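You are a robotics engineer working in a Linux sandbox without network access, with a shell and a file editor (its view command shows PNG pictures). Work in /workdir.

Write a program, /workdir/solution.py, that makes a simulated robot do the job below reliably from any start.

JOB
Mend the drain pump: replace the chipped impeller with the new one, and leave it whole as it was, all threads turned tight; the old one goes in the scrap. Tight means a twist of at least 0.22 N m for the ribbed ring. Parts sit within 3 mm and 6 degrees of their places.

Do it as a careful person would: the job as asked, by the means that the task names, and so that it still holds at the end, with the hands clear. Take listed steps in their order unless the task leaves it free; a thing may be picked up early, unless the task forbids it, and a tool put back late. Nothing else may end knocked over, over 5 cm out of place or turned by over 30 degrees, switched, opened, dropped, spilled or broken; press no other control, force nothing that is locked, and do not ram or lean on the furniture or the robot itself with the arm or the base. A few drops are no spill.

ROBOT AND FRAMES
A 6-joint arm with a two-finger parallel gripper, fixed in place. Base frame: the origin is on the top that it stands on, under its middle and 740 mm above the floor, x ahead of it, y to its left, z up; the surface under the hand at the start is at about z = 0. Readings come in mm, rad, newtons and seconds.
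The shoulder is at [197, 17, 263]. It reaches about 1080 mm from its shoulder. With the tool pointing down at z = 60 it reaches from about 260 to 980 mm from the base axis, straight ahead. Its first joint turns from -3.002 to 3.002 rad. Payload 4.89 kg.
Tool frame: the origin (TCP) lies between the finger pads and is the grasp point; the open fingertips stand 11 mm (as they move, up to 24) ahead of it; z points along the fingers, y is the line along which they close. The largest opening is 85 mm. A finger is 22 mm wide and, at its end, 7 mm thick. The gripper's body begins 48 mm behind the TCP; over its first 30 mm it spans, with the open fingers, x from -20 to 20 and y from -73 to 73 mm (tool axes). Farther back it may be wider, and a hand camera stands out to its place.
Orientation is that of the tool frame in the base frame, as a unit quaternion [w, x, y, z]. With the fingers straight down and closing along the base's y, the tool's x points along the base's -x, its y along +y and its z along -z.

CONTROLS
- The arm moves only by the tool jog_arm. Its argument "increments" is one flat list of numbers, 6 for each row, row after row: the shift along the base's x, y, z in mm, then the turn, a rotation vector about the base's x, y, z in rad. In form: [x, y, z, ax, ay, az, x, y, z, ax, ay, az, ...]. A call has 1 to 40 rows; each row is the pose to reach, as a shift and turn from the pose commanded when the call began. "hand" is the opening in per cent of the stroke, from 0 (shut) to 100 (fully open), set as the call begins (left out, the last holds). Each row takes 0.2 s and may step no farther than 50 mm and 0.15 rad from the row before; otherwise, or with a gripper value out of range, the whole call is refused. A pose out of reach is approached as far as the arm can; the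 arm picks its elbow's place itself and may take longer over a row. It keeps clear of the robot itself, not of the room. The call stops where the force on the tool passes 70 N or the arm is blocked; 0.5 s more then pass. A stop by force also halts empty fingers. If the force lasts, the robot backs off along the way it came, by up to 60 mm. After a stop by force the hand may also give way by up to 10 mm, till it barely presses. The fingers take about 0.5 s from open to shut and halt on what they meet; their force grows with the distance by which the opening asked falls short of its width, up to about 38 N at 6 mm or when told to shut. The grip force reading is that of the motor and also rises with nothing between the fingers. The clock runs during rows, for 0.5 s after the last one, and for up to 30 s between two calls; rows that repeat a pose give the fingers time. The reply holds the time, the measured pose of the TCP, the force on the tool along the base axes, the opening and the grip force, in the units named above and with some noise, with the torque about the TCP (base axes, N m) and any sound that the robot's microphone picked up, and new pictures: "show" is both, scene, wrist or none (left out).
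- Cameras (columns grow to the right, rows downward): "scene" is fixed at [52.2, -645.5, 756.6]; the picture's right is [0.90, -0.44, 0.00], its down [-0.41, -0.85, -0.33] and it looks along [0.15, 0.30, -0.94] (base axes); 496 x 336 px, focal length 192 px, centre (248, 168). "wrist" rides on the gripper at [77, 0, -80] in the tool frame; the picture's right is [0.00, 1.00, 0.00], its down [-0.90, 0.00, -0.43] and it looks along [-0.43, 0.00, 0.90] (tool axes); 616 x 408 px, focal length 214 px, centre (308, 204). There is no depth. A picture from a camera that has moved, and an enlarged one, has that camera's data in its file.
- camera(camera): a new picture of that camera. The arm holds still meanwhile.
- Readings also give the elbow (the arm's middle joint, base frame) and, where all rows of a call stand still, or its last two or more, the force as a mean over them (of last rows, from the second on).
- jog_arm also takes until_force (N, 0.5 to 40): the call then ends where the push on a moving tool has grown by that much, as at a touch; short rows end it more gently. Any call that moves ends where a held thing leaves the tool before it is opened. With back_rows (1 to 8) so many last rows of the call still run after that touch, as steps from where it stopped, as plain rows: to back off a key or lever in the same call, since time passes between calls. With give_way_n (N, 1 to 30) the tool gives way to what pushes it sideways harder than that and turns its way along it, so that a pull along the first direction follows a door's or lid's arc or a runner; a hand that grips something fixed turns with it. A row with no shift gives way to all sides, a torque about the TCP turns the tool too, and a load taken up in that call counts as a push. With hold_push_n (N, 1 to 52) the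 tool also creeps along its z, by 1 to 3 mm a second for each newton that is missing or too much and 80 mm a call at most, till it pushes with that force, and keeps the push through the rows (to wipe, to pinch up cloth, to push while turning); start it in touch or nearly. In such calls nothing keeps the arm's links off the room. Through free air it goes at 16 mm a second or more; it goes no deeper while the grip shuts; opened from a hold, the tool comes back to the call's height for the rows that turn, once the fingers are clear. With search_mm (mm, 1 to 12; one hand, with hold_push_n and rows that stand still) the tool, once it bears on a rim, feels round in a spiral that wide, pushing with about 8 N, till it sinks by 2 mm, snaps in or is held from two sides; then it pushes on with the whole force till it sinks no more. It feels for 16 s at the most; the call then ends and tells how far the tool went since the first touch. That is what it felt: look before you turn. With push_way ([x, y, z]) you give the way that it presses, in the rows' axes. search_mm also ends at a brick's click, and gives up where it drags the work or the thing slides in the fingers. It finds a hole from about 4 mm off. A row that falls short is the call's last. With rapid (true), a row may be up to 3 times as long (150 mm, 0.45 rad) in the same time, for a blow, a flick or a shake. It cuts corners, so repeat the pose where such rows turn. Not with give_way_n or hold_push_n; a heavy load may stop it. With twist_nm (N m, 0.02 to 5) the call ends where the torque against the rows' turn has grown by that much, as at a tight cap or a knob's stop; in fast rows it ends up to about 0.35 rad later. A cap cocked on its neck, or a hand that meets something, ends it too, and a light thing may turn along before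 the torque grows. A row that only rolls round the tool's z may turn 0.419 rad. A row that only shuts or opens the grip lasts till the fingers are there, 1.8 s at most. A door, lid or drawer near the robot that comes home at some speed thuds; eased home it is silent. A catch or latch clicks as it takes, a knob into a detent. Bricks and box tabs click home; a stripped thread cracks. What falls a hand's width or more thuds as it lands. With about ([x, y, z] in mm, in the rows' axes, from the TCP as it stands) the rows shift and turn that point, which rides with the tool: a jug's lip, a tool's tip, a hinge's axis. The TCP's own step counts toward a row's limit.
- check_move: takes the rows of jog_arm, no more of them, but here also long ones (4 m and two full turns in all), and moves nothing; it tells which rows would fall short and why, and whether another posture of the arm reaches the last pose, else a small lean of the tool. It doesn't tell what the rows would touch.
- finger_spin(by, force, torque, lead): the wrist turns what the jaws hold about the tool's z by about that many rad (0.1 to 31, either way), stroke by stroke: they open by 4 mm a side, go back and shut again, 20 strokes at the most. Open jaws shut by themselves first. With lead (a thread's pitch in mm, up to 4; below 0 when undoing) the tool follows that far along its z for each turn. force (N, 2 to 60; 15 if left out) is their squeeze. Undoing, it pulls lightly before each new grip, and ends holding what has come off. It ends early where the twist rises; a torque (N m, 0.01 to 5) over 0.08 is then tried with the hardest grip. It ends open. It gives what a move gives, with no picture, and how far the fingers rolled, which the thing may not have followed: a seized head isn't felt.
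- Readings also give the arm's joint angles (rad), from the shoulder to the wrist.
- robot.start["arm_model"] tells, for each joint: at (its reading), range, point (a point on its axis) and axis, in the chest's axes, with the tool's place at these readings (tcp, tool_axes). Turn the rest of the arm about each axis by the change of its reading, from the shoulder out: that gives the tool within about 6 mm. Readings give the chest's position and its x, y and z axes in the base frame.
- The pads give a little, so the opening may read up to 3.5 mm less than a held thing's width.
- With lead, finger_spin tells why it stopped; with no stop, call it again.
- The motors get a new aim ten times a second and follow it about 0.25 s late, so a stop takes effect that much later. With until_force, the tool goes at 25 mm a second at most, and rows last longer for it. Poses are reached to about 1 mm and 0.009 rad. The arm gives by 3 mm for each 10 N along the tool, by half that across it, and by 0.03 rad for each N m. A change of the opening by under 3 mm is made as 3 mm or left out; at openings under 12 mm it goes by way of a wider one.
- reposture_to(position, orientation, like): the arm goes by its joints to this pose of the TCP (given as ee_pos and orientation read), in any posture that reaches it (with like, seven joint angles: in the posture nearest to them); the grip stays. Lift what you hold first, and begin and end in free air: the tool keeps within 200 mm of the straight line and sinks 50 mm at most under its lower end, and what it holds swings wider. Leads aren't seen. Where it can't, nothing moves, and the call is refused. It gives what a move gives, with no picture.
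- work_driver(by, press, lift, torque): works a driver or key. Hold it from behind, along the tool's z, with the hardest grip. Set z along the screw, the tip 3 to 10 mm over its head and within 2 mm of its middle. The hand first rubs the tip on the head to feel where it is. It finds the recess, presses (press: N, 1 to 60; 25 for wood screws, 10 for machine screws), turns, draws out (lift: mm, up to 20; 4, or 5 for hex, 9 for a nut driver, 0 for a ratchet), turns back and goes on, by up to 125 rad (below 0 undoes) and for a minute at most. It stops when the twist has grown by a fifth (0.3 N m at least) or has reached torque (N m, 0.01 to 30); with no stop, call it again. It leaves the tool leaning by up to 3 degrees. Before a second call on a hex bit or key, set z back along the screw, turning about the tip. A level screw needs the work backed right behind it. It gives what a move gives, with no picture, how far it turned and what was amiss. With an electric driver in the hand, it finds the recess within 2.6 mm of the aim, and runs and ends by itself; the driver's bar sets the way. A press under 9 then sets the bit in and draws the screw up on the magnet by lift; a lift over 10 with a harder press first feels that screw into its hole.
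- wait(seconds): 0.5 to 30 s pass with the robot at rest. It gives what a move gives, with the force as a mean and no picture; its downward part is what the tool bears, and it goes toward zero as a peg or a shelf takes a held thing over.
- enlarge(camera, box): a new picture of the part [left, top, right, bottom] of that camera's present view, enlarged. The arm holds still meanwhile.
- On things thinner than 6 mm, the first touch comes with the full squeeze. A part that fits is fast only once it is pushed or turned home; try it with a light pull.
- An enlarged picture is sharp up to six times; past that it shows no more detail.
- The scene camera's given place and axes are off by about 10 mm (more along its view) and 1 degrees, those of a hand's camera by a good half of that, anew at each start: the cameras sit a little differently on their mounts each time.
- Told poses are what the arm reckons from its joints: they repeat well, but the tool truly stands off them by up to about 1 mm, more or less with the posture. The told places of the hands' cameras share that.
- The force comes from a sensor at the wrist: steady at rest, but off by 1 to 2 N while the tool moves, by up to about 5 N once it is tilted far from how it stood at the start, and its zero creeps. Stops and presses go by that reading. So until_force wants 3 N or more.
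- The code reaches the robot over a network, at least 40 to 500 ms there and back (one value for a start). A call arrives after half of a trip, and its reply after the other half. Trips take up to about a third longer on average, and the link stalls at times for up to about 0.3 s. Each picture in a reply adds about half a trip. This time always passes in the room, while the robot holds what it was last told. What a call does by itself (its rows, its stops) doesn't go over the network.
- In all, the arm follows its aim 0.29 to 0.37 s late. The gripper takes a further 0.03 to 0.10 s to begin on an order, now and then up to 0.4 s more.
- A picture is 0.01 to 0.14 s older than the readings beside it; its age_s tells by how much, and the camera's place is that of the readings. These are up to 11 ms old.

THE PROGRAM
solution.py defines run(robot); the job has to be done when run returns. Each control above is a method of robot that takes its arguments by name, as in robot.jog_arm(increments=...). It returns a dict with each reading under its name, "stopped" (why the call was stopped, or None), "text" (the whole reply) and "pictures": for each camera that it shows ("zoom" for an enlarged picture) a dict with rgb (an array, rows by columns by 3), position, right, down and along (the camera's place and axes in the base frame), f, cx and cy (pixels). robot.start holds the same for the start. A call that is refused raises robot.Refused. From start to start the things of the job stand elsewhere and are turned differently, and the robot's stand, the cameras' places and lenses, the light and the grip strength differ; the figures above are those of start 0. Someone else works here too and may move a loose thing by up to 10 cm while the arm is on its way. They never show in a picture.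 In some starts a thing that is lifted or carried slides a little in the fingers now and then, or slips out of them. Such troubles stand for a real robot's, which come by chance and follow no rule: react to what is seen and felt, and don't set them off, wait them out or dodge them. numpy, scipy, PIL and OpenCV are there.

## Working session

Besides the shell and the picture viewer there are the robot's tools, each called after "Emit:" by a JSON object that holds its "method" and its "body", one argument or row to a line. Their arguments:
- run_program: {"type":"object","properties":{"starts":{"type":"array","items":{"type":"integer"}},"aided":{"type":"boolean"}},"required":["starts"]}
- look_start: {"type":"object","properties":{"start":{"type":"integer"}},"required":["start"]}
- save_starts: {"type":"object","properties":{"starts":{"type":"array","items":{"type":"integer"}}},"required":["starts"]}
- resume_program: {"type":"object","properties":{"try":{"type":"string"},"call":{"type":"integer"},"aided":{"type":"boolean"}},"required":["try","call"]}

Start 0 reads:
time: 0.0
ee_pos: [267.2, -573.6, 390.3]
orientation: [0.0, 0.001, 1.0, 0.0]
force: [0.0, -0.1, -0.2]
torque: [0.01, 0.0, 0.0]
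finger_gap: 85.2
gripper_force: 0.0
joint angles: [-1.445, 0.25, 0.0, 1.429, 1.679, 1.573, -1.443]
elbow: [80.2, -104.0, 675.2]
chest position: [0.0, 0.1, 263.0]
chest axes: [[1.0, 0.0, 0.0], [0.0, 1.0, 0.0], [0.0, 0.0, 1.0]]
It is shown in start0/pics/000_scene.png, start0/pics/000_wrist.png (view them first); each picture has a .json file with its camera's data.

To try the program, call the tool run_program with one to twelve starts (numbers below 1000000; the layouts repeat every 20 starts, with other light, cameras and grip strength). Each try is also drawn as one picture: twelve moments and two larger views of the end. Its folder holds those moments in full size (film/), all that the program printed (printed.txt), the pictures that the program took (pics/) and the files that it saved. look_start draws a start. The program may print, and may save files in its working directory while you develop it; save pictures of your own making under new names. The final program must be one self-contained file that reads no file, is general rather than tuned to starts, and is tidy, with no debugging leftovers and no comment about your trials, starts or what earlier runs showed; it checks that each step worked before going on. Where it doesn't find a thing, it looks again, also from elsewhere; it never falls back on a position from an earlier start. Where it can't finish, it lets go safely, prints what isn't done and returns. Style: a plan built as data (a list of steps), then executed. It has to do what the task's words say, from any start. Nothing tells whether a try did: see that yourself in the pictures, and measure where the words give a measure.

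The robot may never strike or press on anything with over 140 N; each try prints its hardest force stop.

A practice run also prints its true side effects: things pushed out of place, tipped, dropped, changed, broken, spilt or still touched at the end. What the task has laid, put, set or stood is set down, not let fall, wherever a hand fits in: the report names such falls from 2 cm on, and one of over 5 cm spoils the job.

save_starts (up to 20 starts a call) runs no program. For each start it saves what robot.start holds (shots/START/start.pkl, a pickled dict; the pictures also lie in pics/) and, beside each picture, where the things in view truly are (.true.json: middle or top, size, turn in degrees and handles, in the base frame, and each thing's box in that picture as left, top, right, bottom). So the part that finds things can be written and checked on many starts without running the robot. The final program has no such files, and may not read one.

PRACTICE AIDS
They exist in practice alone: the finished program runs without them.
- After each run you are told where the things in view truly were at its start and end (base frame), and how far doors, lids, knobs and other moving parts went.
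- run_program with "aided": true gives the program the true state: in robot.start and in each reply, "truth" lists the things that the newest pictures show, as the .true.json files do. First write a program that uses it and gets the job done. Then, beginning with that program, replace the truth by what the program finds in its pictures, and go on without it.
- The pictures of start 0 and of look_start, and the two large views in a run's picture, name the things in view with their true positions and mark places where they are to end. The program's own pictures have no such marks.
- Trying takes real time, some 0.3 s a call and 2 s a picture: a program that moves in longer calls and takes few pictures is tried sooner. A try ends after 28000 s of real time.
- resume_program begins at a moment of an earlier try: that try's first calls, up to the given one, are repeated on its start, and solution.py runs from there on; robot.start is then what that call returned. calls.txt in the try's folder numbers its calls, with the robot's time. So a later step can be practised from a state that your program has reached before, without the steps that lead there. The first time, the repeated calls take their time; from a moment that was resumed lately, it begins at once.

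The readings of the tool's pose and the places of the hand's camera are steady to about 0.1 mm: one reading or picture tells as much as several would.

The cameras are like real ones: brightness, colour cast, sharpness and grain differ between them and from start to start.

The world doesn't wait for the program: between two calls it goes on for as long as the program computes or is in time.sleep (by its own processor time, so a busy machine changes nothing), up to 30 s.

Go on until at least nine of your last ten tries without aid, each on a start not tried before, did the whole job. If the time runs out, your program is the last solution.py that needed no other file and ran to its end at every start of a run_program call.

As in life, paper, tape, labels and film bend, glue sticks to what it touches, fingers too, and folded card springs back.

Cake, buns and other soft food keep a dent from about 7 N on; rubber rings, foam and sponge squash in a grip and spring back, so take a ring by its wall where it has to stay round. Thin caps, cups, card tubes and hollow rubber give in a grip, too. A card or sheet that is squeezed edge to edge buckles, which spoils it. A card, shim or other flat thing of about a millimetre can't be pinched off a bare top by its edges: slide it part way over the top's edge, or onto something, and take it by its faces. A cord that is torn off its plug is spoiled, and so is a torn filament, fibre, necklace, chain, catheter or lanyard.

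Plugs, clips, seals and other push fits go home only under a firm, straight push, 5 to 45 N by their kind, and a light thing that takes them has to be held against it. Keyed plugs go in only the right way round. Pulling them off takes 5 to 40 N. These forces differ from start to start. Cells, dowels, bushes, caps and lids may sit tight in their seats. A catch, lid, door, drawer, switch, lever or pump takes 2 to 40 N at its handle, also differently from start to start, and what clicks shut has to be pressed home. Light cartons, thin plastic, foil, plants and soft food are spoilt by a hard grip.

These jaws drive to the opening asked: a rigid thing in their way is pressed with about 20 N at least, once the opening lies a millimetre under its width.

```bash
cd /workdir && ls -laR . | head -50 && cat start0/pics/*.json
```

```text
.:
total 16
drwxr-xr-x  4 agent agent 4096 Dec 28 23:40 .
drwxr-xr-x 22 root  root  4096 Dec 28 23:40 ..
drwxr-xr-x  2 agent agent 4096 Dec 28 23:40 pics
drwxr-xr-x  3 agent agent 4096 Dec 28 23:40 start0

./pics:
total 8
drwxr-xr-x 2 agent agent 4096 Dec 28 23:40 .
drwxr-xr-x 4 agent agent 4096 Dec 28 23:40 ..

./start0:
total 12
drwxr-xr-x 3 agent agent 4096 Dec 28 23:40 .
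drwxr-xr-x 4 agent agent 4096 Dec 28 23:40 ..
drwxr-xr-x 2 agent agent 4096 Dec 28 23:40 pics

./start0/pics:
total 588
drwxr-xr-x 2 agent agent   4096 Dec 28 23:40 .
drwxr-xr-x 3 agent agent   4096 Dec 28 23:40 ..
-rw-r--r-- 1 agent agent    194 Jan  1  1970 000_scene.json
-rw-r--r-- 1 agent agent 285634 Jan  1  1970 000_scene.png
-rw-r--r-- 1 agent agent    193 Jan  1  1970 000_wrist.json
-rw-r--r-- 1 agent agent 296415 Jan  1  1970 000_wrist.png
{"position": [52.2, -645.5, 756.6], "right": [0.899, -0.4379, 0.0], "down": [-0.4131, -0.8482, -0.3316], "along": [0.1452, 0.2981, -0.9434], "f": 191.9, "cx": 248.0, "cy": 168.0, "age_s": 0.068}{"position": [190.1, -573.8, 471.5], "right": [0.0033, 1.0, -0.0013], "down": [0.903, -0.0024, 0.4297], "along": [0.4297, -0.0026, -0.903], "f": 213.6, "cx": 308.0, "cy": 204.0, "age_s": 0.045}
```

View /workdir/start0/pics/000_scene.png

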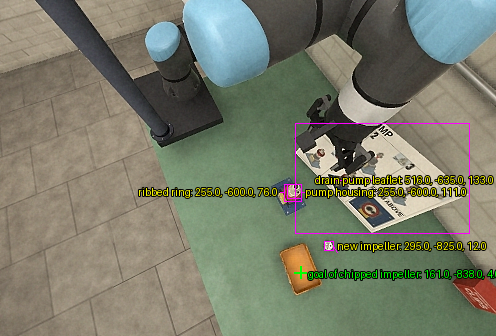

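View /workdir/start0/pics/000_wrist.png

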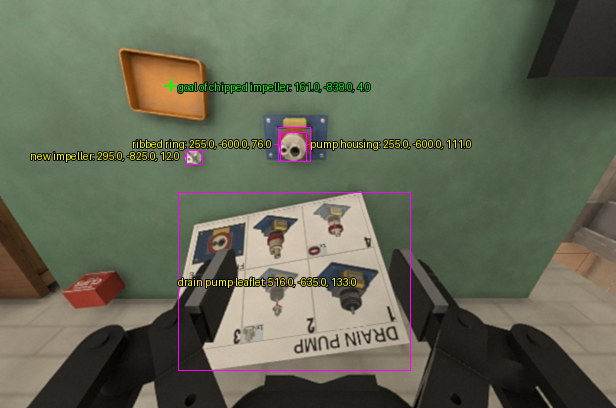

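Emit:
{"method": "save_starts", "body": {
  "starts": [0,1,2,3,4,5,6,7,8,9,10,11,12,13,14,15,16,17,18,19]
}}

```text
shots/0: start.pkl, pics/000_scene.true.json, pics/000_wrist.true.json
shots/1: start.pkl, pics/000_scene.true.json, pics/000_wrist.true.json
shots/2: start.pkl, pics/000_scene.true.json, pics/000_wrist.true.json
shots/3: start.pkl, pics/000_scene.true.json, pics/000_wrist.true.json
shots/4: start.pkl, pics/000_scene.true.json, pics/000_wrist.true.json
shots/5: start.pkl, pics/000_scene.true.json, pics/000_wrist.true.json
shots/6: start.pkl, pics/000_scene.true.json, pics/000_wrist.true.json
shots/7: start.pkl, pics/000_scene.true.json, pics/000_wrist.true.json
shots/8: start.pkl, pics/000_scene.true.json, pics/000_wrist.true.json
shots/9: start.pkl, pics/000_scene.true.json, pics/000_wrist.true.json
shots/10: start.pkl, pics/000_scene.true.json, pics/000_wrist.true.json
shots/11: start.pkl, pics/000_scene.true.json, pics/000_wrist.true.json
shots/12: start.pkl, pics/000_scene.true.json, pics/000_wrist.true.json
shots/13: start.pkl, pics/000_scene.true.json, pics/000_wrist.true.json
shots/14: start.pkl, pics/000_scene.true.json, pics/000_wrist.true.json
shots/15: start.pkl, pics/000_scene.true.json, pics/000_wrist.true.json
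shots/16: start.pkl, pics/000_scene.true.json, pics/000_wrist.true.json
shots/17: start.pkl, pics/000_scene.true.json, pics/000_wrist.true.json
shots/18: start.pkl, pics/000_scene.true.json, pics/000_wrist.true.json
shots/19: start.pkl, pics/000_scene.true.json, pics/000_wrist.true.json
```

```bash
cd /workdir && ls -R shots | head -40; cat shots/0/pics/*.true.json; nproc; free -g; python3 -V; pip list 2>/dev/null
```

```text
shots:
0
1
10
11
12
13
14
15
16
17
18
19
2
3
4
5
6
7
8
9

shots/0:
pics
start.pkl

shots/0/pics:
000_scene.json
000_scene.png
000_scene.true.json
000_wrist.json
000_wrist.png
000_wrist.true.json

shots/1:
pics
start.pkl

shots/1/pics:
000_scene.json
{"time_s": 0.0, "things": [{"name": "new impeller", "centre": [295.0, -825.0, 12.0], "size": [32.0, 32.0, 24.0], "yaw": -141.0, "tilt": 0, "foot_top_z": [0.0, 24.0], "box": [324, 241, 333, 250]}, {"name": "pump housing", "centre": [255.0, -600.0, 111.0], "size": [49.0, 49.0, 66.0], "yaw": -90.0, "tilt": 0, "foot_top_z": [78.0, 144.0], "box": [287, 184, 301, 198]}, {"name": "ribbed ring", "centre": [255.0, -600.0, 76.0], "size": [58.0, 58.0, 20.0], "yaw": -90.0, "tilt": 0, "foot_top_z": [66.0, 86.0], "box": [284, 184, 301, 201]}, {"name": "scrap", "top": [161.0, -838.0, 4.0], "size": [134.0, 94.0], "yaw": -97.0}, {"name": "drain pump leaflet", "centre": [516.0, -635.0, 133.0], "size": [420.0, 193.0, 265.0], "yaw": -78.0, "tilt": 0, "foot_top_z": [0.0, 265.0], "box": [295, 123, 469, 233]}]}{"time_s": 0.0, "things": [{"name": "new impeller", "centre": [295.0, -825.0, 12.0], "size": [32.0, 32.0, 24.0], "yaw": -141.0, "tilt": 0, "foot_top_z": [0.0, 24.0], "box": [186, 150, 202, 164]}, {"name": "pump housing", "centre": [255.0, -600.0, 111.0], "size": [49.0, 49.0, 66.0], "yaw": -90.0, "tilt": 0, "foot_top_z":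 [78.0, 144.0], "box": [280, 132, 306, 161]}, {"name": "ribbed ring", "centre": [255.0, -600.0, 76.0], "size": [58.0, 58.0, 20.0], "yaw": -90.0, "tilt": 0, "foot_top_z": [66.0, 86.0], "box": [278, 127, 310, 161]}, {"name": "scrap", "top": [161.0, -838.0, 4.0], "size": [134.0, 94.0], "yaw": -97.0}, {"name": "drain pump leaflet", "centre": [516.0, -635.0, 133.0], "size": [420.0, 193.0, 265.0], "yaw": -78.0, "tilt": 0, "foot_top_z": [0.0, 265.0], "box": [178, 192, 410, 370]}]}2
               total        used        free      shared  buff/cache   available
Mem:               3           0           3           0           0           3
Swap:              0           0           0
Python 3.13.15
```

```bash
cd /workdir && cat > ov.py <<'E'
import pickle, json, numpy as np
from PIL import Image
for s in range(20):
    d=pickle.load(open(f'shots/{s}/start.pkl','rb'))
    t=json.load(open(f'shots/{s}/pics/000_wrist.true.json'))['things']
    t2=json.load(open(f'shots/{s}/pics/000_scene.true.json'))['things']
    names={x['name']:x for x in t2+t}
    print(s,d['ee_pos'],d['orientation'],d['joint angles'] if 'joint angles' in d else '')
    for n,x in names.items(): print('    ',n,x.get('centre',x.get('top')),x['size'],x['yaw'], n in [y['name'] for y in t])
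d=pickle.load(open(f'shots/0/start.pkl','rb'))
for k,v in d.items():
    if k!='pictures': print(k,v)
for k,v in d['pictures'].items(): print(k,{a:b for a,b in v.items() if a!='rgb'})
for cam,(w,h) in dict(wrist=(616,408),scene=(496,336)).items():
  for part in range(2):
    im=Image.new('RGB',(w*3,h*4))
    for i in range(10):
        s=part*10+i
        d=pickle.load(open(f'shots/{s}/start.pkl','rb'))
        im.paste(Image.fromarray(d['pictures'][cam]['rgb']),((i%3)*w,(i//3)*h))
    im.save(f'pics/ov_{cam}{part}.png')
E
python3 ov.py; python3 -c "import cv2,scipy,numpy;print(cv2.__version__,scipy.__version__,numpy.__version__)"
```

```text
0 [267.2, -573.6, 390.3] [0.0, 0.001, 1.0, 0.0] [-1.445, 0.25, 0.0, 1.429, 1.679, 1.573, -1.443]
     new impeller [295.0, -825.0, 12.0] [32.0, 32.0, 24.0] -141.0 True
     pump housing [255.0, -600.0, 111.0] [49.0, 49.0, 66.0] -90.0 True
     ribbed ring [255.0, -600.0, 76.0] [58.0, 58.0, 20.0] -90.0 True
     scrap [161.0, -838.0, 4.0] [134.0, 94.0] -97.0 True
     drain pump leaflet [516.0, -635.0, 133.0] [420.0, 193.0, 265.0] -78.0 True
1 [-42.1, -558.6, 317.1] [0.0, 0.0, 1.0, 0.001] [-1.99, 0.188, 0.0, 1.696, 1.885, 1.571, -1.99]
     new impeller [198.0, -656.0, 12.0] [32.0, 32.0, 24.0] 72.0 True
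     pump housing [305.0, -550.0, 111.0] [49.0, 49.0, 66.0] -90.0 True
     ribbed ring [305.0, -550.0, 76.0] [58.0, 58.0, 20.0] -90.0 True
     scrap [353.0, -783.0, 4.0] [134.0, 94.0] -91.0 True
2 [148.9, -535.5, 307.7] [0.0, 0.0, 1.0, -0.001] [-1.656, 0.136, 0.0, 1.785, 1.922, 1.571, -1.655]
     new impeller [96.0, -674.0, 12.0] [32.0, 32.0, 24.0] -58.0 True
     pump housing [205.0, -550.0, 111.0] [49.0, 49.0, 66.0] -90.0 True
     ribbed ring [205.0, -550.0, 76.0] [58.0, 58.0, 20.0] -90.0 True
     scrap [209.0, -831.0, 4.0] [134.0, 94.0] -121.0 True
     drain pump leaflet [503.0, -517.0, 133.0] [420.0, 193.0, 265.0] -75.0 True
     scrap tray [209.0, -831.0, 13.0] [140.0, 100.0, 26.0] -121.0 True
3 [-35.7, -533.7, 338.6] [0.0, 0.0, 1.0, 0.0] [-1.998, 0.112, 0.0, 1.73, 1.841, 1.571, -1.998]
     new impeller [149.0, -558.0, 12.0] [32.0, 32.0, 24.0] 122.0 True
     pump housing [255.0, -500.0, 111.0] [49.0, 49.0, 66.0] -90.0 True
     ribbed ring [255.0, -500.0, 76.0] [58.0, 58.0, 20.0] -90.0 True
     scrap [119.0, -666.0, 4.0] [134.0, 94.0] -165.0 True
     scrap tray [119.0, -666.0, 13.0] [140.0, 100.0, 26.0] -165.0 True
4 [219.5, -485.7, 328.0] [0.0, 0.0, 1.0, 0.0] [-1.518, 0.045, 0.0, 1.829, 1.876, 1.571, -1.52]
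     new impeller [215.0, -543.0, 12.0] [32.0, 32.0, 24.0] 112.0 True
     pump housing [305.0, -450.0, 111.0] [49.0, 49.0, 66.0] -90.0 True
     ribbed ring [305.0, -450.0, 76.0] [58.0, 58.0, 20.0] -90.0 True
     scrap [355.0, -724.0, 4.0] [134.0, 94.0] 14.0 True
     drain pump leaflet [551.0, -381.0, 133.0] [420.0, 193.0, 265.0] -72.0 True
     scrap tray [355.0, -724.0, 13.0] [140.0, 100.0, 26.0] 14.0 True
5 [-146.7, -762.1, 341.1] [0.0, 0.0, 1.0, -0.001] [-2.005, 0.738, 0.0, 0.819, 1.557, 1.571, -2.005]
     new impeller [310.0, -581.0, 12.0] [32.0, 32.0, 24.0] -139.0 True
     pump housing [255.0, -400.0, 111.0] [49.0, 49.0, 66.0] -90.0 True
     ribbed ring [255.0, -400.0, 76.0] [58.0, 58.0, 20.0] -90.0 True
     scrap [247.0, -761.0, 4.0] [134.0, 94.0] -97.0 True
6 [402.3, -315.4, 383.5] [-0.001, 0.0, 1.0, 0.001] [-1.037, -0.098, 0.0, 1.822, 1.724, 1.571, -1.037]
     new impeller [365.0, -739.0, 12.0] [32.0, 32.0, 24.0] 166.0 True
     pump housing [305.0, -600.0, 111.0] [49.0, 49.0, 66.0] -90.0 True
     ribbed ring [305.0, -600.0, 76.0] [58.0, 58.0, 20.0] -90.0 True
     drain pump leaflet [576.0, -493.0, 133.0] [420.0, 193.0, 265.0] -79.0 True
7 [211.7, -470.9, 306.3] [0.0, 0.0, 1.0, 0.0] [-1.532, 0.023, 0.0, 1.911, 1.934, 1.571, -1.532]
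     new impeller [320.0, -348.0, 12.0] [32.0, 32.0, 24.0] 179.0 True
     pump housing [255.0, -450.0, 111.0] [49.0, 49.0, 66.0] -90.0 True
     ribbed ring [255.0, -450.0, 76.0] [58.0, 58.0, 20.0] -90.0 True
     scrap [214.0, -785.0, 4.0] [134.0, 94.0] -90.0 True
     drain pump leaflet [502.0, -441.0, 133.0] [420.0, 193.0, 265.0] -95.0 True
     scrap tray [214.0, -785.0, 13.0] [140.0, 100.0, 26.0] -90.0 True
8 [522.1, -298.9, 326.8] [0.001, 0.001, 1.0, -0.001] [-0.82, 0.14, 0.0, 1.731, 1.871, 1.571, -0.819]
     new impeller [238.0, -632.0, 12.0] [32.0, 32.0, 24.0] -29.0 True
     pump housing [305.0, -500.0, 111.0] [49.0, 49.0, 66.0] -90.0 True
     ribbed ring [305.0, -500.0, 76.0] [58.0, 58.0, 20.0] -90.0 True
     scrap [311.0, -762.0, 4.0] [134.0, 94.0] -98.0 True
     drain pump leaflet [575.0, -602.0, 133.0] [420.0, 193.0, 265.0] -110.0 True
9 [487.3, -269.9, 315.1] [0.0, 0.0, 1.0, 0.001] [-0.833, 0.042, 0.0, 1.868, 1.908, 1.571, -0.833]
     new impeller [278.0, -713.0, 12.0] [32.0, 32.0, 24.0] -153.0 True
     pump housing [255.0, -550.0, 111.0] [49.0, 49.0, 66.0] -90.0 True
     ribbed ring [255.0, -550.0, 76.0] [58.0, 58.0, 20.0] -90.0 True
     scrap [263.0, -884.0, 4.0] [134.0, 94.0] -94.0 True
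10 [324.9, -346.3, 316.9] [0.0, -0.001, 1.0, -0.001] [-1.229, -0.134, 0.0, 2.032, 1.897, 1.573, -1.23]
     new impeller [157.0, -589.0, 12.0] [32.0, 32.0, 24.0] -3.0 True
     pump housing [305.0, -450.0, 111.0] [49.0, 49.0, 66.0] -90.0 True
     ribbed ring [305.0, -450.0, 76.0] [58.0, 58.0, 20.0] -90.0 True
     scrap [236.0, -790.0, 4.0] [134.0, 94.0] -83.0 True
     drain pump leaflet [564.0, -441.0, 133.0] [420.0, 193.0, 265.0] -80.0 True
11 [507.2, -198.7, 319.3] [0.001, 0.0, 1.0, -0.001] [-0.696, -0.002, 0.0, 1.902, 1.902, 1.571, -0.696]
     new impeller [426.0, -552.0, 12.0] [32.0, 32.0, 24.0] 150.0 True
     pump housing [305.0, -500.0, 111.0] [49.0, 49.0, 66.0] -90.0 True
     ribbed ring [305.0, -500.0, 76.0] [58.0, 58.0, 20.0] -90.0 True
     scrap [362.0, -854.0, 4.0] [134.0, 94.0] -68.0 True
     drain pump leaflet [594.0, -531.0, 133.0] [420.0, 193.0, 265.0] -85.0 True
12 [303.3, -393.3, 312.2] [0.0, 0.0, 1.0, 0.001] [-1.311, -0.061, 0.0, 1.977, 1.915, 1.571, -1.311]
     new impeller [205.0, -536.0, 12.0] [32.0, 32.0, 24.0] -145.0 True
     pump housing [305.0, -550.0, 111.0] [49.0, 49.0, 66.0] -90.0 True
     ribbed ring [305.0, -550.0, 76.0] [58.0, 58.0, 20.0] -90.0 True
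     scrap [261.0, -769.0, 4.0] [134.0, 94.0] -26.0 True
13 [256.8, -374.4, 353.7] [0.0, 0.0, 1.0, 0.0] [-1.408, -0.192, 0.0, 1.981, 1.787, 1.571, -1.408]
     new impeller [392.0, -487.0, 12.0] [32.0, 32.0, 24.0] 10.0 True
     pump housing [305.0, -500.0, 111.0] [49.0, 49.0, 66.0] -90.0 True
     ribbed ring [305.0, -500.0, 76.0] [58.0, 58.0, 20.0] -90.0 True
     scrap [204.0, -740.0, 4.0] [134.0, 94.0] -130.0 True
14 [41.8, -621.6, 291.9] [0.0, 0.001, 1.0, 0.0] [-1.817, 0.33, 0.0, 1.581, 1.911, 1.571, -1.817]
     new impeller [287.0, -562.0, 12.0] [32.0, 32.0, 24.0] -59.0 True
     pump housing [255.0, -450.0, 111.0] [49.0, 49.0, 66.0] -90.0 True
     ribbed ring [255.0, -450.0, 76.0] [58.0, 58.0, 20.0] -90.0 True
     scrap [196.0, -718.0, 4.0] [134.0, 94.0] -51.0 True
     scrap tray [196.0, -718.0, 13.0] [140.0, 100.0, 26.0] -51.0 True
15 [-105.4, -769.0, 294.5] [0.0, 0.001, 1.0, 0.0] [-1.953, 0.735, 0.0, 0.942, 1.679, 1.571, -1.953]
     new impeller [143.0, -657.0, 12.0] [32.0, 32.0, 24.0] 141.0 True
     pump housing [255.0, -600.0, 111.0] [49.0, 49.0, 66.0] -90.0 True
     ribbed ring [255.0, -600.0, 76.0] [58.0, 58.0, 20.0] -90.0 True
     scrap [104.0, -826.0, 4.0] [134.0, 94.0] -146.0 True
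     scrap tray [104.0, -826.0, 13.0] [140.0, 100.0, 26.0] -146.0 True
16 [481.4, -350.3, 379.2] [0.0, 0.001, 1.0, 0.0] [-0.941, 0.105, 0.0, 1.632, 1.737, 1.571, -0.939]
     new impeller [103.0, -763.0, 12.0] [32.0, 32.0, 24.0] -179.0 True
     pump housing [205.0, -600.0, 111.0] [49.0, 49.0, 66.0] -90.0 True
     ribbed ring [205.0, -600.0, 76.0] [58.0, 58.0, 20.0] -90.0 True
     scrap [246.0, -842.0, 4.0] [134.0, 94.0] -114.0 True
17 [67.6, -523.9, 308.8] [0.0, 0.001, 1.0, 0.0] [-1.815, 0.091, 0.0, 1.833, 1.923, 1.571, -1.813]
     new impeller [109.0, -587.0, 12.0] [32.0, 32.0, 24.0] 133.0 True
     pump housing [255.0, -500.0, 111.0] [49.0, 49.0, 66.0] -90.0 True
     ribbed ring [255.0, -500.0, 76.0] [58.0, 58.0, 20.0] -90.0 True
     scrap [306.0, -844.0, 4.0] [134.0, 94.0] -99.0 True
18 [608.8, 12.5, 352.8] [0.0, 0.0, 1.0, 0.0] [-0.223, 0.12, 0.0, 1.682, 1.803, 1.571, -0.223]
     pump housing [255.0, -500.0, 111.0] [49.0, 49.0, 66.0] -90.0 True
     ribbed ring [255.0, -500.0, 76.0] [58.0, 58.0, 20.0] -90.0 True
19 [-8.5, -482.9, 300.2] [0.001, 0.0, 1.0, -0.001] [-1.991, 0.01, 0.0, 1.941, 1.951, 1.569, -1.991]
     new impeller [292.0, -641.0, 12.0] [32.0, 32.0, 24.0] 18.0 True
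     pump housing [205.0, -500.0, 111.0] [49.0, 49.0, 66.0] -90.0 True
     ribbed ring [205.0, -500.0, 76.0] [58.0, 58.0, 20.0] -90.0 True
     scrap [150.0, -706.0, 4.0] [134.0, 94.0] 84.0 True
     scrap tray [150.0, -706.0, 13.0] [140.0, 100.0, 26.0] 84.0 True
stopped None
text time: 0.0
ee_pos: [267.2, -573.6, 390.3]
orientation: [0.0, 0.001, 1.0, 0.0]
force: [0.0, -0.1, -0.2]
torque: [0.01, 0.0, 0.0]
finger_gap: 85.2
gripper_force: 0.0
joint angles: [-1.445, 0.25, 0.0, 1.429, 1.679, 1.573, -1.443]
elbow: [80.2, -104.0, 675.2]
chest position: [0.0, 0.1, 263.0]
chest axes: [[1.0, 0.0, 0.0], [0.0, 1.0, 0.0], [0.0, 0.0, 1.0]]
time 0.0
ee_pos [267.2, -573.6, 390.3]
orientation [0.0, 0.001, 1.0, 0.0]
force [0.0, -0.1, -0.2]
torque [0.01, 0.0, 0.0]
finger_gap 85.2
gripper_force 0.0
joint angles [-1.445, 0.25, 0.0, 1.429, 1.679, 1.573, -1.443]
elbow [80.2, -104.0, 675.2]
chest position [0.0, 0.1, 263.0]
chest axes [[1.0, 0.0, 0.0], [0.0, 1.0, 0.0], [0.0, 0.0, 1.0]]
arm_model {'at': [-1.44531, 0.25028, 0.0, 1.42855, 1.67953, 1.57167, -1.44374], 'range': [[-2.96706, 2.96706], [-1.65806, 1.95477], [0.0, 0.0], [0.03491, 2.86234], [-1.15192, 4.76475], [-2.96706, 2.96706], [-3.05433, 3.05433]], 'point': [[60.0, 0.0, 0.0], [196.9, 17.3, 0.0], [196.9, 17.3, 0.0], [80.1, -103.5, 411.8], [128.9, -490.2, 369.5], [254.9, -474.3, 369.5], [267.3, -573.6, 269.6]], 'axis': [[0.0, 0.0, 1.0], [0.9921, 0.1251, 0.0], [0.0, 0.0, 0.0], [0.9921, 0.1251, 0.0], [-0.9921, -0.1251, 0.0], [-0.1251, 0.9921, -0.0007], [-0.0008, -0.0008, -1.0]], 'slides': [False, False, False, False, False, False, False], 'tcp': [267.2, -573.7, 127.6], 'tool_axes': [[-1.0, 0.0017, 0.0008], [0.0017, 1.0, -0.0008], [-0.0008, -0.0008, -1.0]]}
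scene {'position': array([  52.2, -645.5,  756.6]), 'right': array([ 0.899 , -0.4379,  0.    ]), 'down': array([-0.4131, -0.8482, -0.3316]), 'along': array([ 0.1452,  0.2981, -0.9434]), 'f': 191.9, 'cx': 248.0, 'cy': 168.0, 'age_s': 0.068}
wrist {'position': array([ 190.1, -573.8,  471.5]), 'right': array([ 0.0033,  1.    , -0.0013]), 'down': array([ 0.903 , -0.0024,  0.4297]), 'along': array([ 0.4297, -0.0026, -0.903 ]), 'f': 213.6, 'cx': 308.0, 'cy': 204.0, 'age_s': 0.045}
4.12.0 1.16.1 2.3.5
```

View /workdir/pics/ov_wrist0.png

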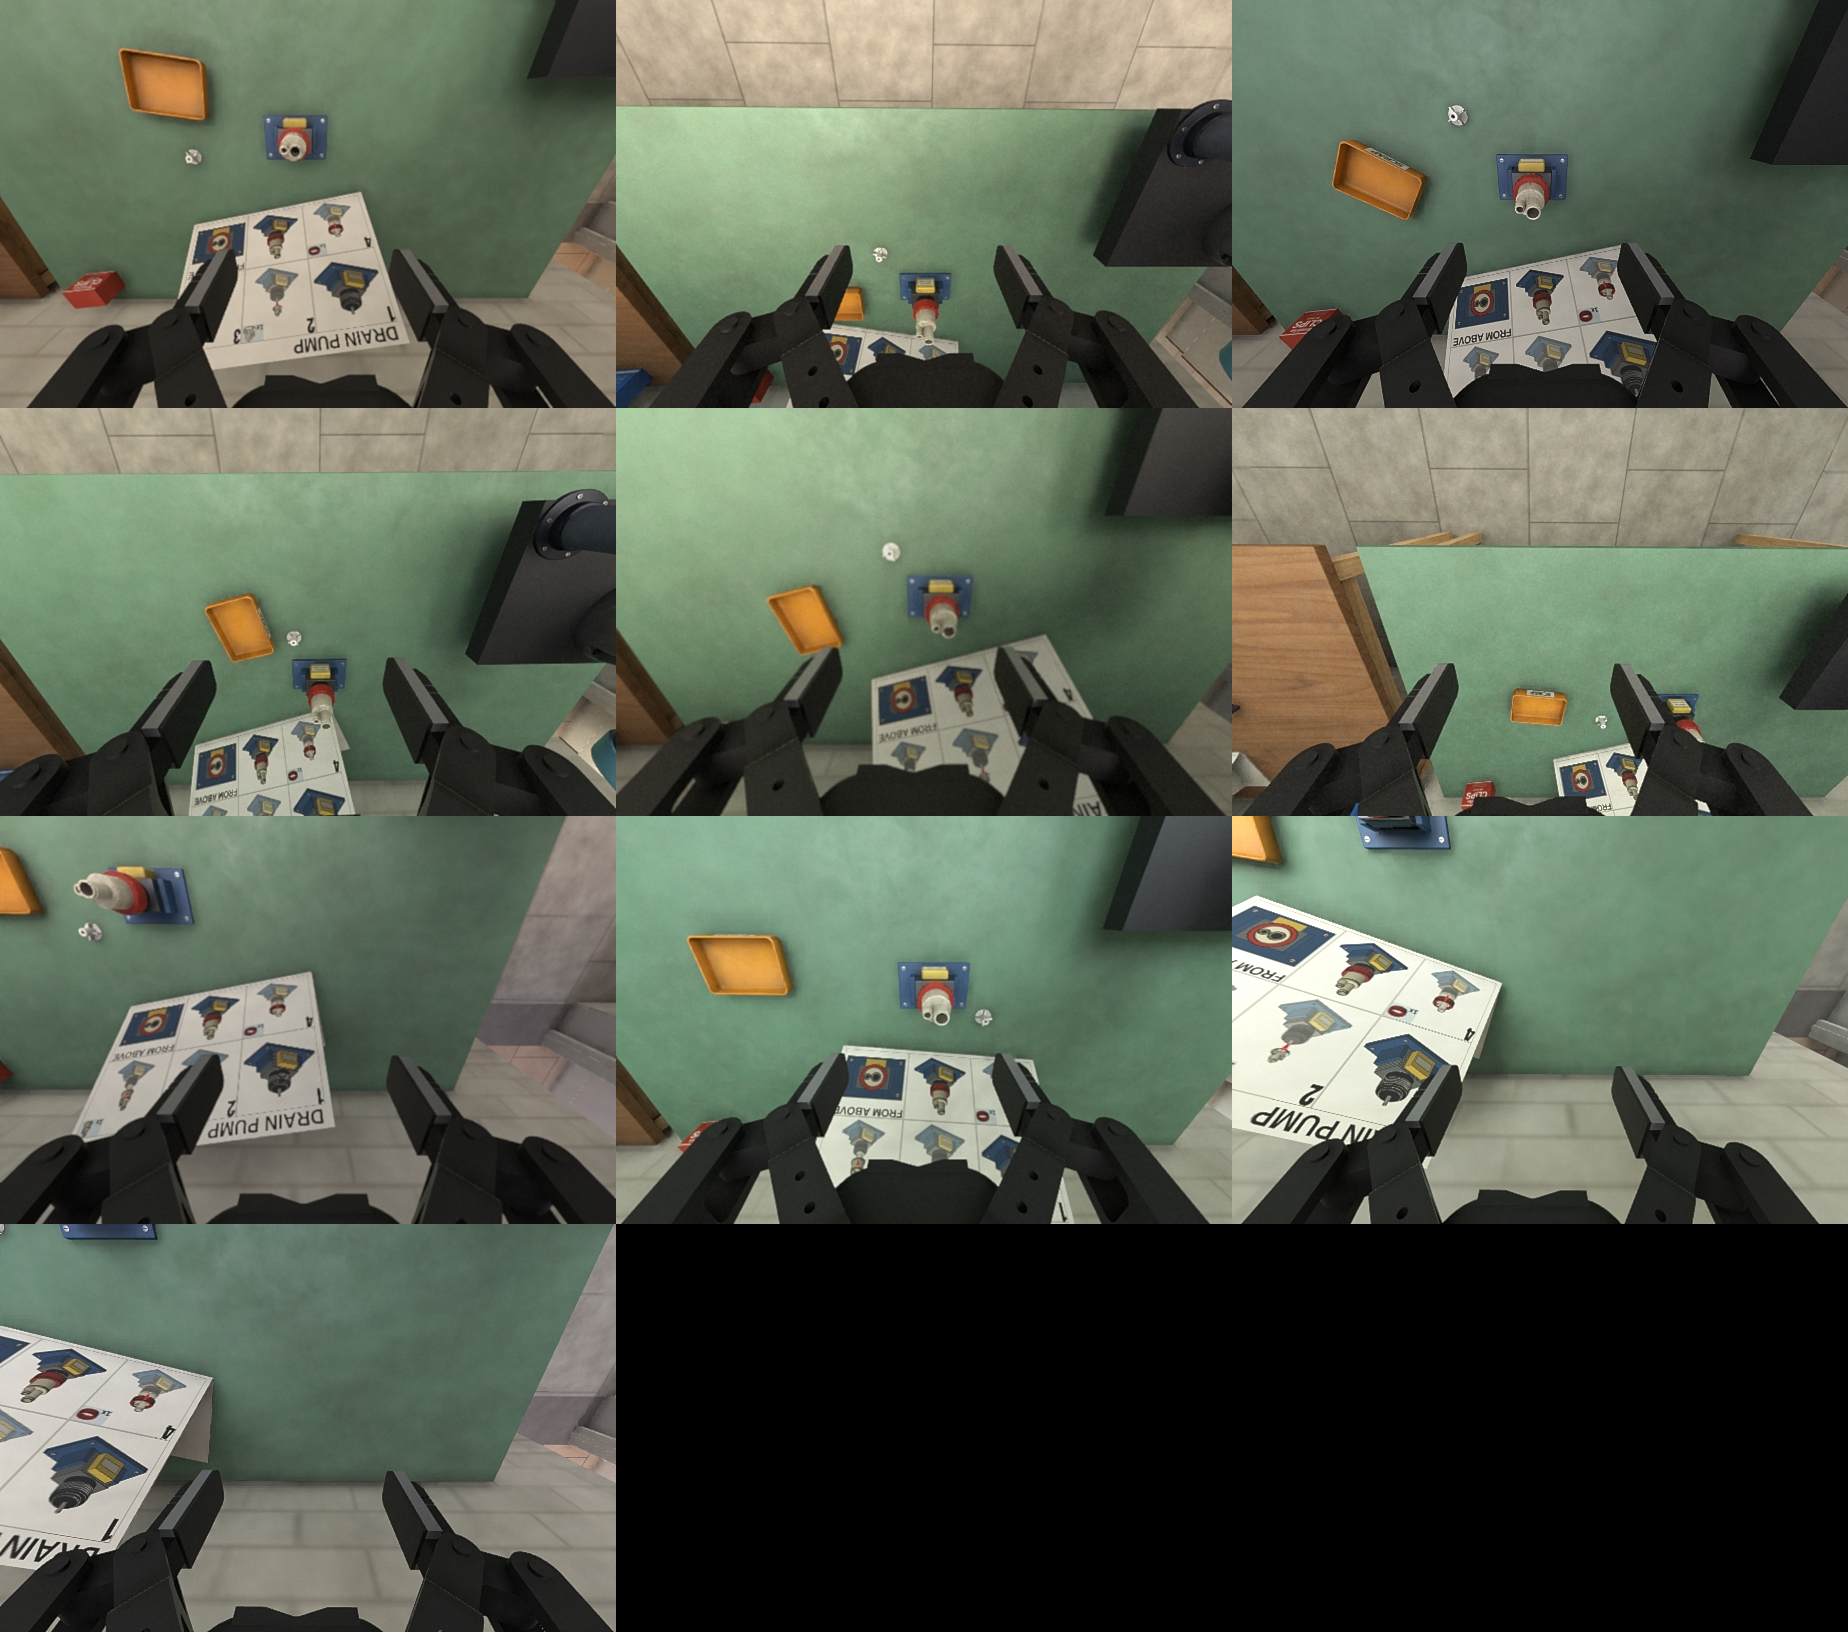

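View /workdir/pics/ov_scene0.png

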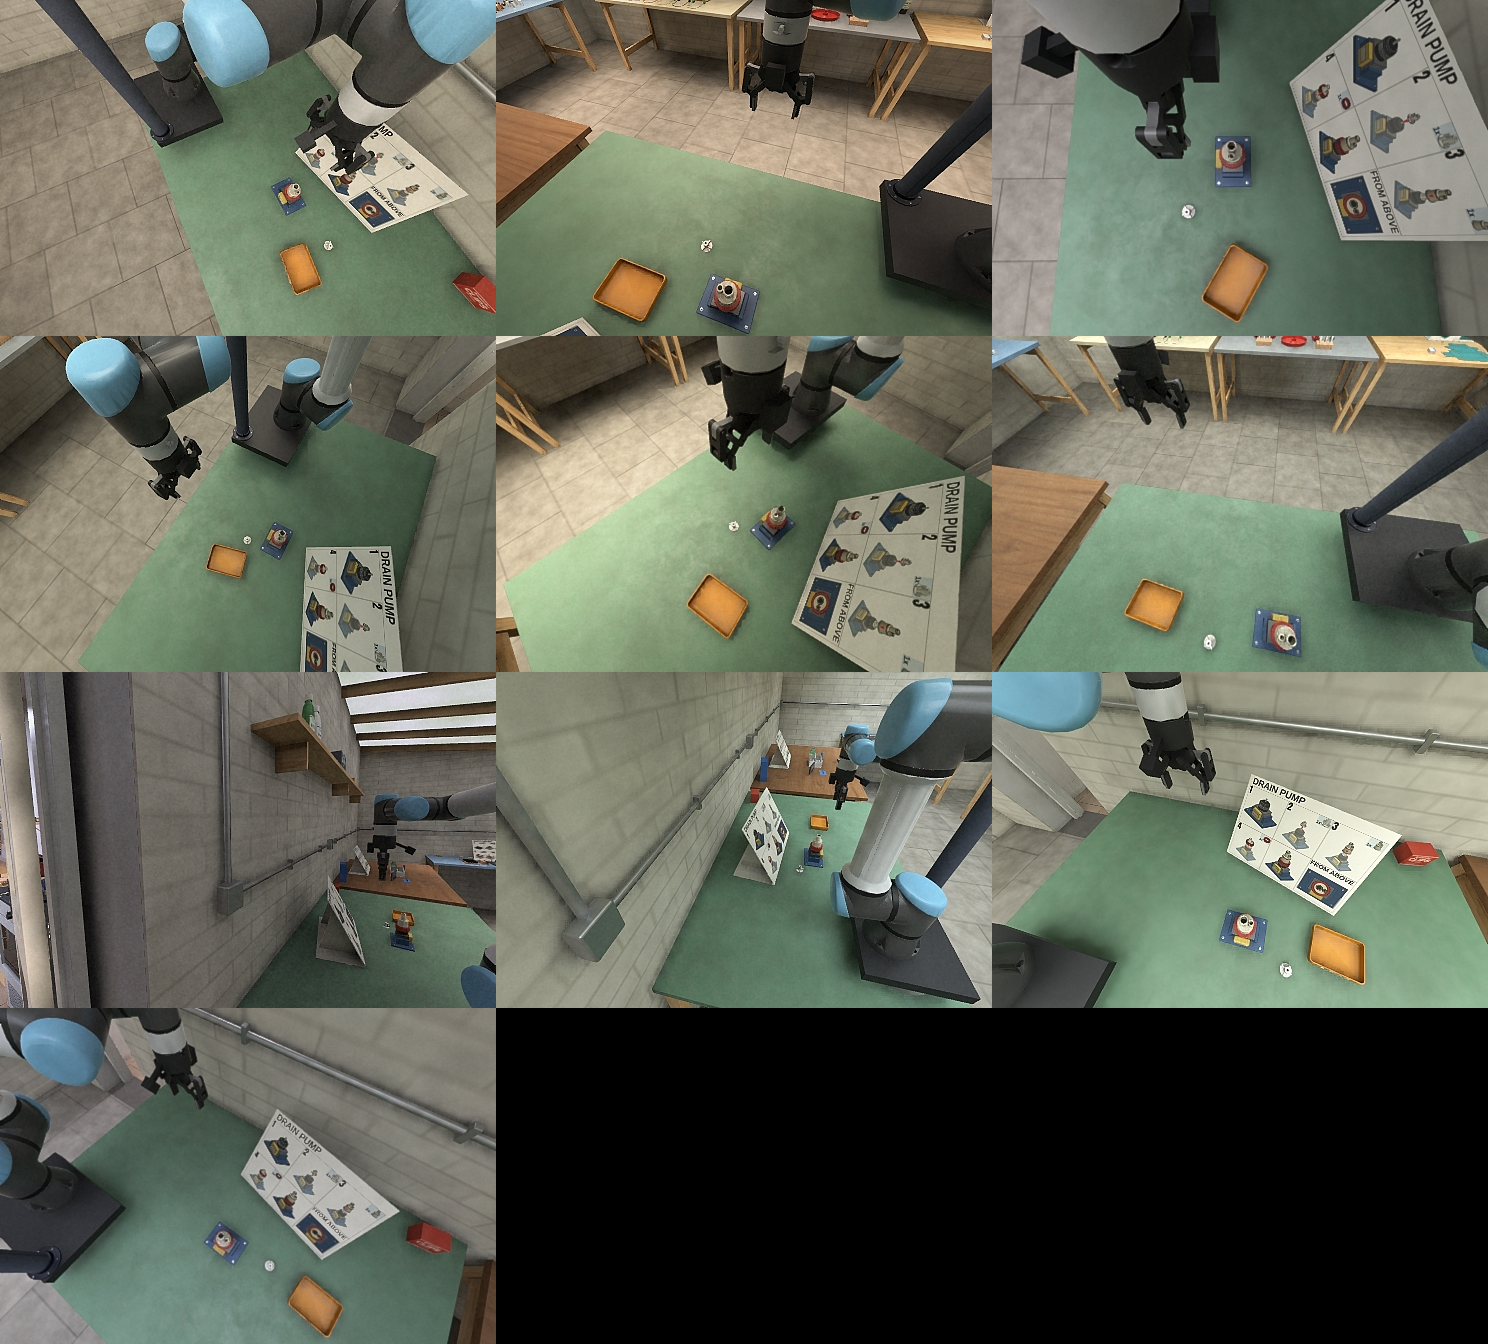

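```bash
cd /workdir && cat > lib0.py <<'E'
import numpy as np, math
from scipy.spatial.transform import Rotation as Rot
from PIL import Image
import pickle

def quat_R(q):
    return Rot.from_quat([q[1],q[2],q[3],q[0]]).as_matrix()
DOWN=np.diag([-1.,1.,-1.])
def down(yaw=0., tilt=0.):
    return Rot.from_euler('z',yaw).as_matrix()@Rot.from_euler('y',tilt).as_matrix()@DOWN
class Arm:
    def __init__(s,robot):
        s.r=robot; s.last=robot.start
        s.p=np.array(robot.start['ee_pos'],float); s.R=quat_R(robot.start['orientation'])
    def sync(s):
        s.p=np.array(s.last['ee_pos'],float); s.R=quat_R(s.last['orientation'])
    def go(s,p=None,R=None,step=40,astep=0.14,hold=0,**k):
        p=s.p if p is None else np.array(p,float); R=s.R if R is None else R
        d=p-s.p; w=Rot.from_matrix(R@s.R.T).as_rotvec()
        n=max(1,math.ceil(np.linalg.norm(d)/step),math.ceil(np.linalg.norm(w)/astep))
        rows=[np.r_[d,w]*(i+1)/n for i in range(n)]+[np.r_[d,w]]*hold
        s.last=s.r.jog_arm(increments=[float(x) for x in np.concatenate(rows)],**k)
        s.p=p; s.R=R
        if s.last['stopped']: s.sync()
        s.pr()
        return s.last
    def pr(s):
        l=s.last
        print('t',l['time'],'p',l['ee_pos'],'yaw %.1f'%np.degrees(Rot.from_matrix(quat_R(l['orientation'])@DOWN.T).as_rotvec()[2]),'F',l['force'],'T',l['torque'],'gap',l['finger_gap'],l['gripper_force'],'stop',l['stopped'], [x for x in l['text'].split('\n') if not x.startswith(('time','ee_pos','orient','force:','torque:','finger_gap','gripper_force','joint','elbow','chest'))])
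def proj(pic,P):
    d=np.asarray(P,float)-pic['position']
    z=d@pic['along']
    return np.stack([pic['cx']+pic['f']*(d@pic['right'])/z, pic['cy']+pic['f']*(d@pic['down'])/z],-1)
def zoom(robot,P,half,name):
    pic=robot.camera(camera='wrist')['pictures']['wrist']
    u,v=proj(pic,P); h=half*pic['f']/((np.asarray(P)-pic['position'])@pic['along'])
    r=robot.enlarge(camera='wrist',box=[int(max(0,u-h)),int(max(0,v-h)),int(min(616,u+h)),int(min(408,v+h))])
    z=r['pictures']['zoom']
    print(name,z['rgb'].shape,{k:v for k,v in z.items() if k!='rgb'})
    return z
E
cat lib0.py > solution.py; cat >> solution.py <<'E'
def run(robot):
    a=Arm(robot)
    a.go([300,-620,330],down(0,-0.35),show='wrist')
    zoom(robot,[516,-635,133],240,'leaf')
    for dy in (-135,0,135):
        for k in (-1,1):
            c=np.array([516,-635,133])+dy*np.array([-0.208,0.978,0])+k*np.array([0.978*35,0.208*35,65])
            zoom(robot,c,80,'cell')
    a.go([255,-600,200],down(0),show='wrist')
    zoom(robot,[255,-600,100],60,'pump')
    a.go([332,-600,200],down(0),show='wrist')
    zoom(robot,[255,-600,120],50,'pump')
    a.go([180,-600,130],down(0,-0.5),show='wrist')
    zoom(robot,[255,-600,90],80,'pump')
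    a.go([180,-600,220],down(0,0))
    a.go([295,-825,220],down(0,0))
    a.go([295,-825,60],down(0,0))
    zoom(robot,[295,-825,12],30,'imp')
    a.go([372,-825,40],down(0,0))
    zoom(robot,[295,-825,12],30,'imp')
    a.go([372,-825,200],down(0,0))
E
```

```text
(no output)
```

Emit:
{"method": "run_program", "body": {
  "starts": [0],
  "aided": true
}}

```text
start 0: the program ran to its end; ended at 27 s after 33 calls; force stops 0; side effects: none; picture: runs/002_start0/film.png
truly, at the start (base frame, mm): new impeller middle [295.0, -825.0, 12.0], turned -141.0 degrees; pump housing middle [255.0, -600.0, 111.0], turned -90.0 degrees; ribbed ring middle [255.0, -600.0, 76.0], turned -90.0 degrees; scrap top [161.0, -838.0, 4.0], turned -97.0 degrees; drain pump leaflet middle [516.0, -635.0, 133.0], turned -78.0 degrees
truly, at the end (base frame, mm): new impeller middle [295.0, -825.0, 12.0], turned -141.0 degrees; pump housing middle [255.0, -600.0, 111.0], turned -90.0 degrees; ribbed ring middle [255.0, -600.0, 76.0], turned -90.0 degrees; scrap top [161.0, -838.0, 4.0], turned -97.0 degrees; drain pump leaflet middle [516.0, -635.0, 133.0], turned -78.0 degrees; scrap tray middle [161.0, -838.0, 13.0], turned -97.0 degrees
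4e-01]), 'along': array([ 0.7144, -0.0021, -0.6997]), 'f': 1025.4, 'cx': 24.8, 'cy': 321.6, 'age_s': 0.045}
cell (408, 616, 3) {'position': array([ 199.7, -620. ,  379.5]), 'right': array([ 0.0012,  1.    , -0.0019]), 'down': array([6.997e-01, 5.000e-04, 7.145e-01]), 'along': array([ 0.7145, -0.0021, -0.6997]), 'f': 907.9, 'cx': -6.5, 'cy': -38.2, 'age_s': 0.033}
t 9.7 p [254.4, -599.9, 200.7] yaw 0.1 F [-0.4, -0.5, 0.8] T [0.05, -0.07, 0.01] gap 85.2 0.1 stop None []
pump (408, 616, 3) {'position': array([ 177.7, -600.4,  281.6]), 'right': array([-2.0e-04,  1.0e+00, -1.6e-03]), 'down': array([9.036e-01, 9.000e-04, 4.285e-01]), 'along': array([ 0.4285, -0.0014, -0.9035]), 'f': 670.5, 'cx': 308.0, 'cy': 232.2, 'age_s': 0.022}
t 12.1 p [332.9, -599.7, 200.3] yaw 0.1 F [-0.8, 0.1, 0.3] T [-0.03, -0.13, -0.01] gap 85.2 0.0 stop None []
pump (408, 616, 3) {'position': array([ 255.1, -600. ,  281.4]), 'right': array([-4.0e-04,  1.0e+00, -1.8e-03]), 'down': array([0.9034, 0.0012, 0.4289]), 'along': array([ 0.4289, -0.0015, -0.9034]), 'f': 592.9, 'cx': 308.0, 'cy': 488.5, 'age_s': 0.036}
t 15.1 p [180.4, -600.1, 130.4] yaw -0.1 F [-0.5, 0.6, 0.7] T [-0.1, -0.04, -0.01] gap 85.2 0.0 stop None []
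pump (408, 616, 3) {'position': array([  74.5, -600. ,  165. ]), 'right': array([ 0.0033,  1.    , -0.0046]), 'down': array([0.5892, 0.0018, 0.808 ]), 'along': array([ 0.808 , -0.0054, -0.5892]), 'f': 484.2, 'cx': 306.9, 'cy': 88.4, 'age_s': 0.026}
t 17.9 p [179.8, -599.6, 220.5] yaw -0.2 F [-1.0, -0.4, 0.2] T [0.03, -0.17, -0.03] gap 85.2 0.1 stop None []
t 20.4 p [294.9, -825.2, 220.5] yaw -0.2 F [-1.0, -0.4, -0.4] T [0.05, -0.14, 0.0] gap 85.2 0.0 stop None []
t 22.1 p [295.2, -824.8, 60.0] yaw -0.2 F [-0.7, 0.1, -0.2] T [-0.02, -0.14, 0.02] gap 85.2 0.1 stop None []
imp (408, 616, 3) {'position': array([ 217.9, -825.1,  141.6]), 'right': array([0.0047, 1.    , 0.001 ]), 'down': array([ 0.9036, -0.0046,  0.4283]), 'along': array([ 0.4283, -0.0011, -0.9036]), 'f': 1013.5, 'cx': 308.0, 'cy': 109.1, 'age_s': 0.046}
t 24.4 p [372.3, -824.7, 40.6] yaw -0.2 F [-0.7, -0.9, 0.3] T [0.1, -0.12, 0.0] gap 85.2 0.1 stop None []
imp (408, 616, 3) {'position': array([ 295.4, -825.1,  121.3]), 'right': array([4.2e-03, 1.0e+00, 8.0e-04]), 'down': array([ 0.9035, -0.0041,  0.4285]), 'along': array([ 0.4285, -0.0011, -0.9036]), 'f': 670.5, 'cx': 311.1, 'cy': 527.3, 'age_s': 0.029}
t 27.1 p [372.1, -825.6, 200.6] yaw -0.2 F [-0.2, 0.6, 0.0] T [-0.1, -0.04, -0.02] gap 85.2 0.0 stop None []
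```

```bash
cd /workdir && ls runs/002_start0 runs/002_start0/pics; cat runs/002_start0/calls.txt | head -20; cat > mont.py <<'E'
import sys
from PIL import Image, ImageDraw
def mont(files,out,cols=3,rot=0):
    ims=[Image.open(f).convert('RGB').rotate(rot,expand=True) for f in files]
    w=max(i.width for i in ims);h=max(i.height for i in ims)
    m=Image.new('RGB',(w*cols,h*((len(ims)+cols-1)//cols)))
    for k,i in enumerate(ims):
        m.paste(i,((k%cols)*w,(k//cols)*h)); ImageDraw.Draw(m).text(((k%cols)*w+3,(k//cols)*h+3),files[k].replace('runs/','').replace('pics/',''),fill=(255,255,0))
    m.save(out)
if __name__=='__main__':
    mont(sys.argv[4:],sys.argv[1],int(sys.argv[2]),int(sys.argv[3]))
E
python3 mont.py pics/m.png 3 180 $(ls runs/002_start0/pics/*zoom*.png | head -7);  python3 mont.py pics/m2.png 3 0 $(ls runs/002_start0/pics/*zoom*.png | tail -5)
```

```text
runs/002_start0:
calls.txt
film
film.png
pics
printed.txt
solution.py

runs/002_start0/pics:
000_scene.json
000_scene.png
000_wrist.json
000_wrist.png
001_wrist.json
001_wrist.png
002_wrist.json
002_wrist.png
003_zoom.json
003_zoom.png
004_wrist.json
004_wrist.png
005_zoom.json
005_zoom.png
006_wrist.json
006_wrist.png
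007_zoom.json
007_zoom.png
008_wrist.json
008_wrist.png
009_zoom.json
009_zoom.png
011_wrist.json
011_wrist.png
012_zoom.json
012_zoom.png
013_wrist.json
013_wrist.png
014_zoom.json
014_zoom.png
015_wrist.json
015_wrist.png
016_zoom.json
016_zoom.png
017_wrist.json
017_wrist.png
018_wrist.json
018_wrist.png
020_zoom.json
020_zoom.png
021_wrist.json
021_wrist.png
022_wrist.json
022_wrist.png
023_zoom.json
023_zoom.png
024_wrist.json
024_wrist.png
025_wrist.json
025_wrist.png
027_zoom.json
027_zoom.png
032_wrist.json
032_wrist.png
033_zoom.json
033_zoom.png
035_wrist.json
035_wrist.png
036_zoom.json
036_zoom.png
1 1.4 s jog_arm
2 1.9 s camera
3 2.3 s enlarge
4 2.8 s camera
5 3.2 s enlarge
6 3.7 s camera
7 4.1 s enlarge
8 4.6 s camera
9 5.1 s enlarge
10 5.5 s camera
11 6.0 s enlarge
12 6.4 s camera
13 6.9 s enlarge
14 7.3 s camera
15 7.8 s enlarge
16 9.7 s jog_arm
17 10.2 s camera
18 10.6 s enlarge
19 12.1 s jog_arm
20 12.6 s camera
```

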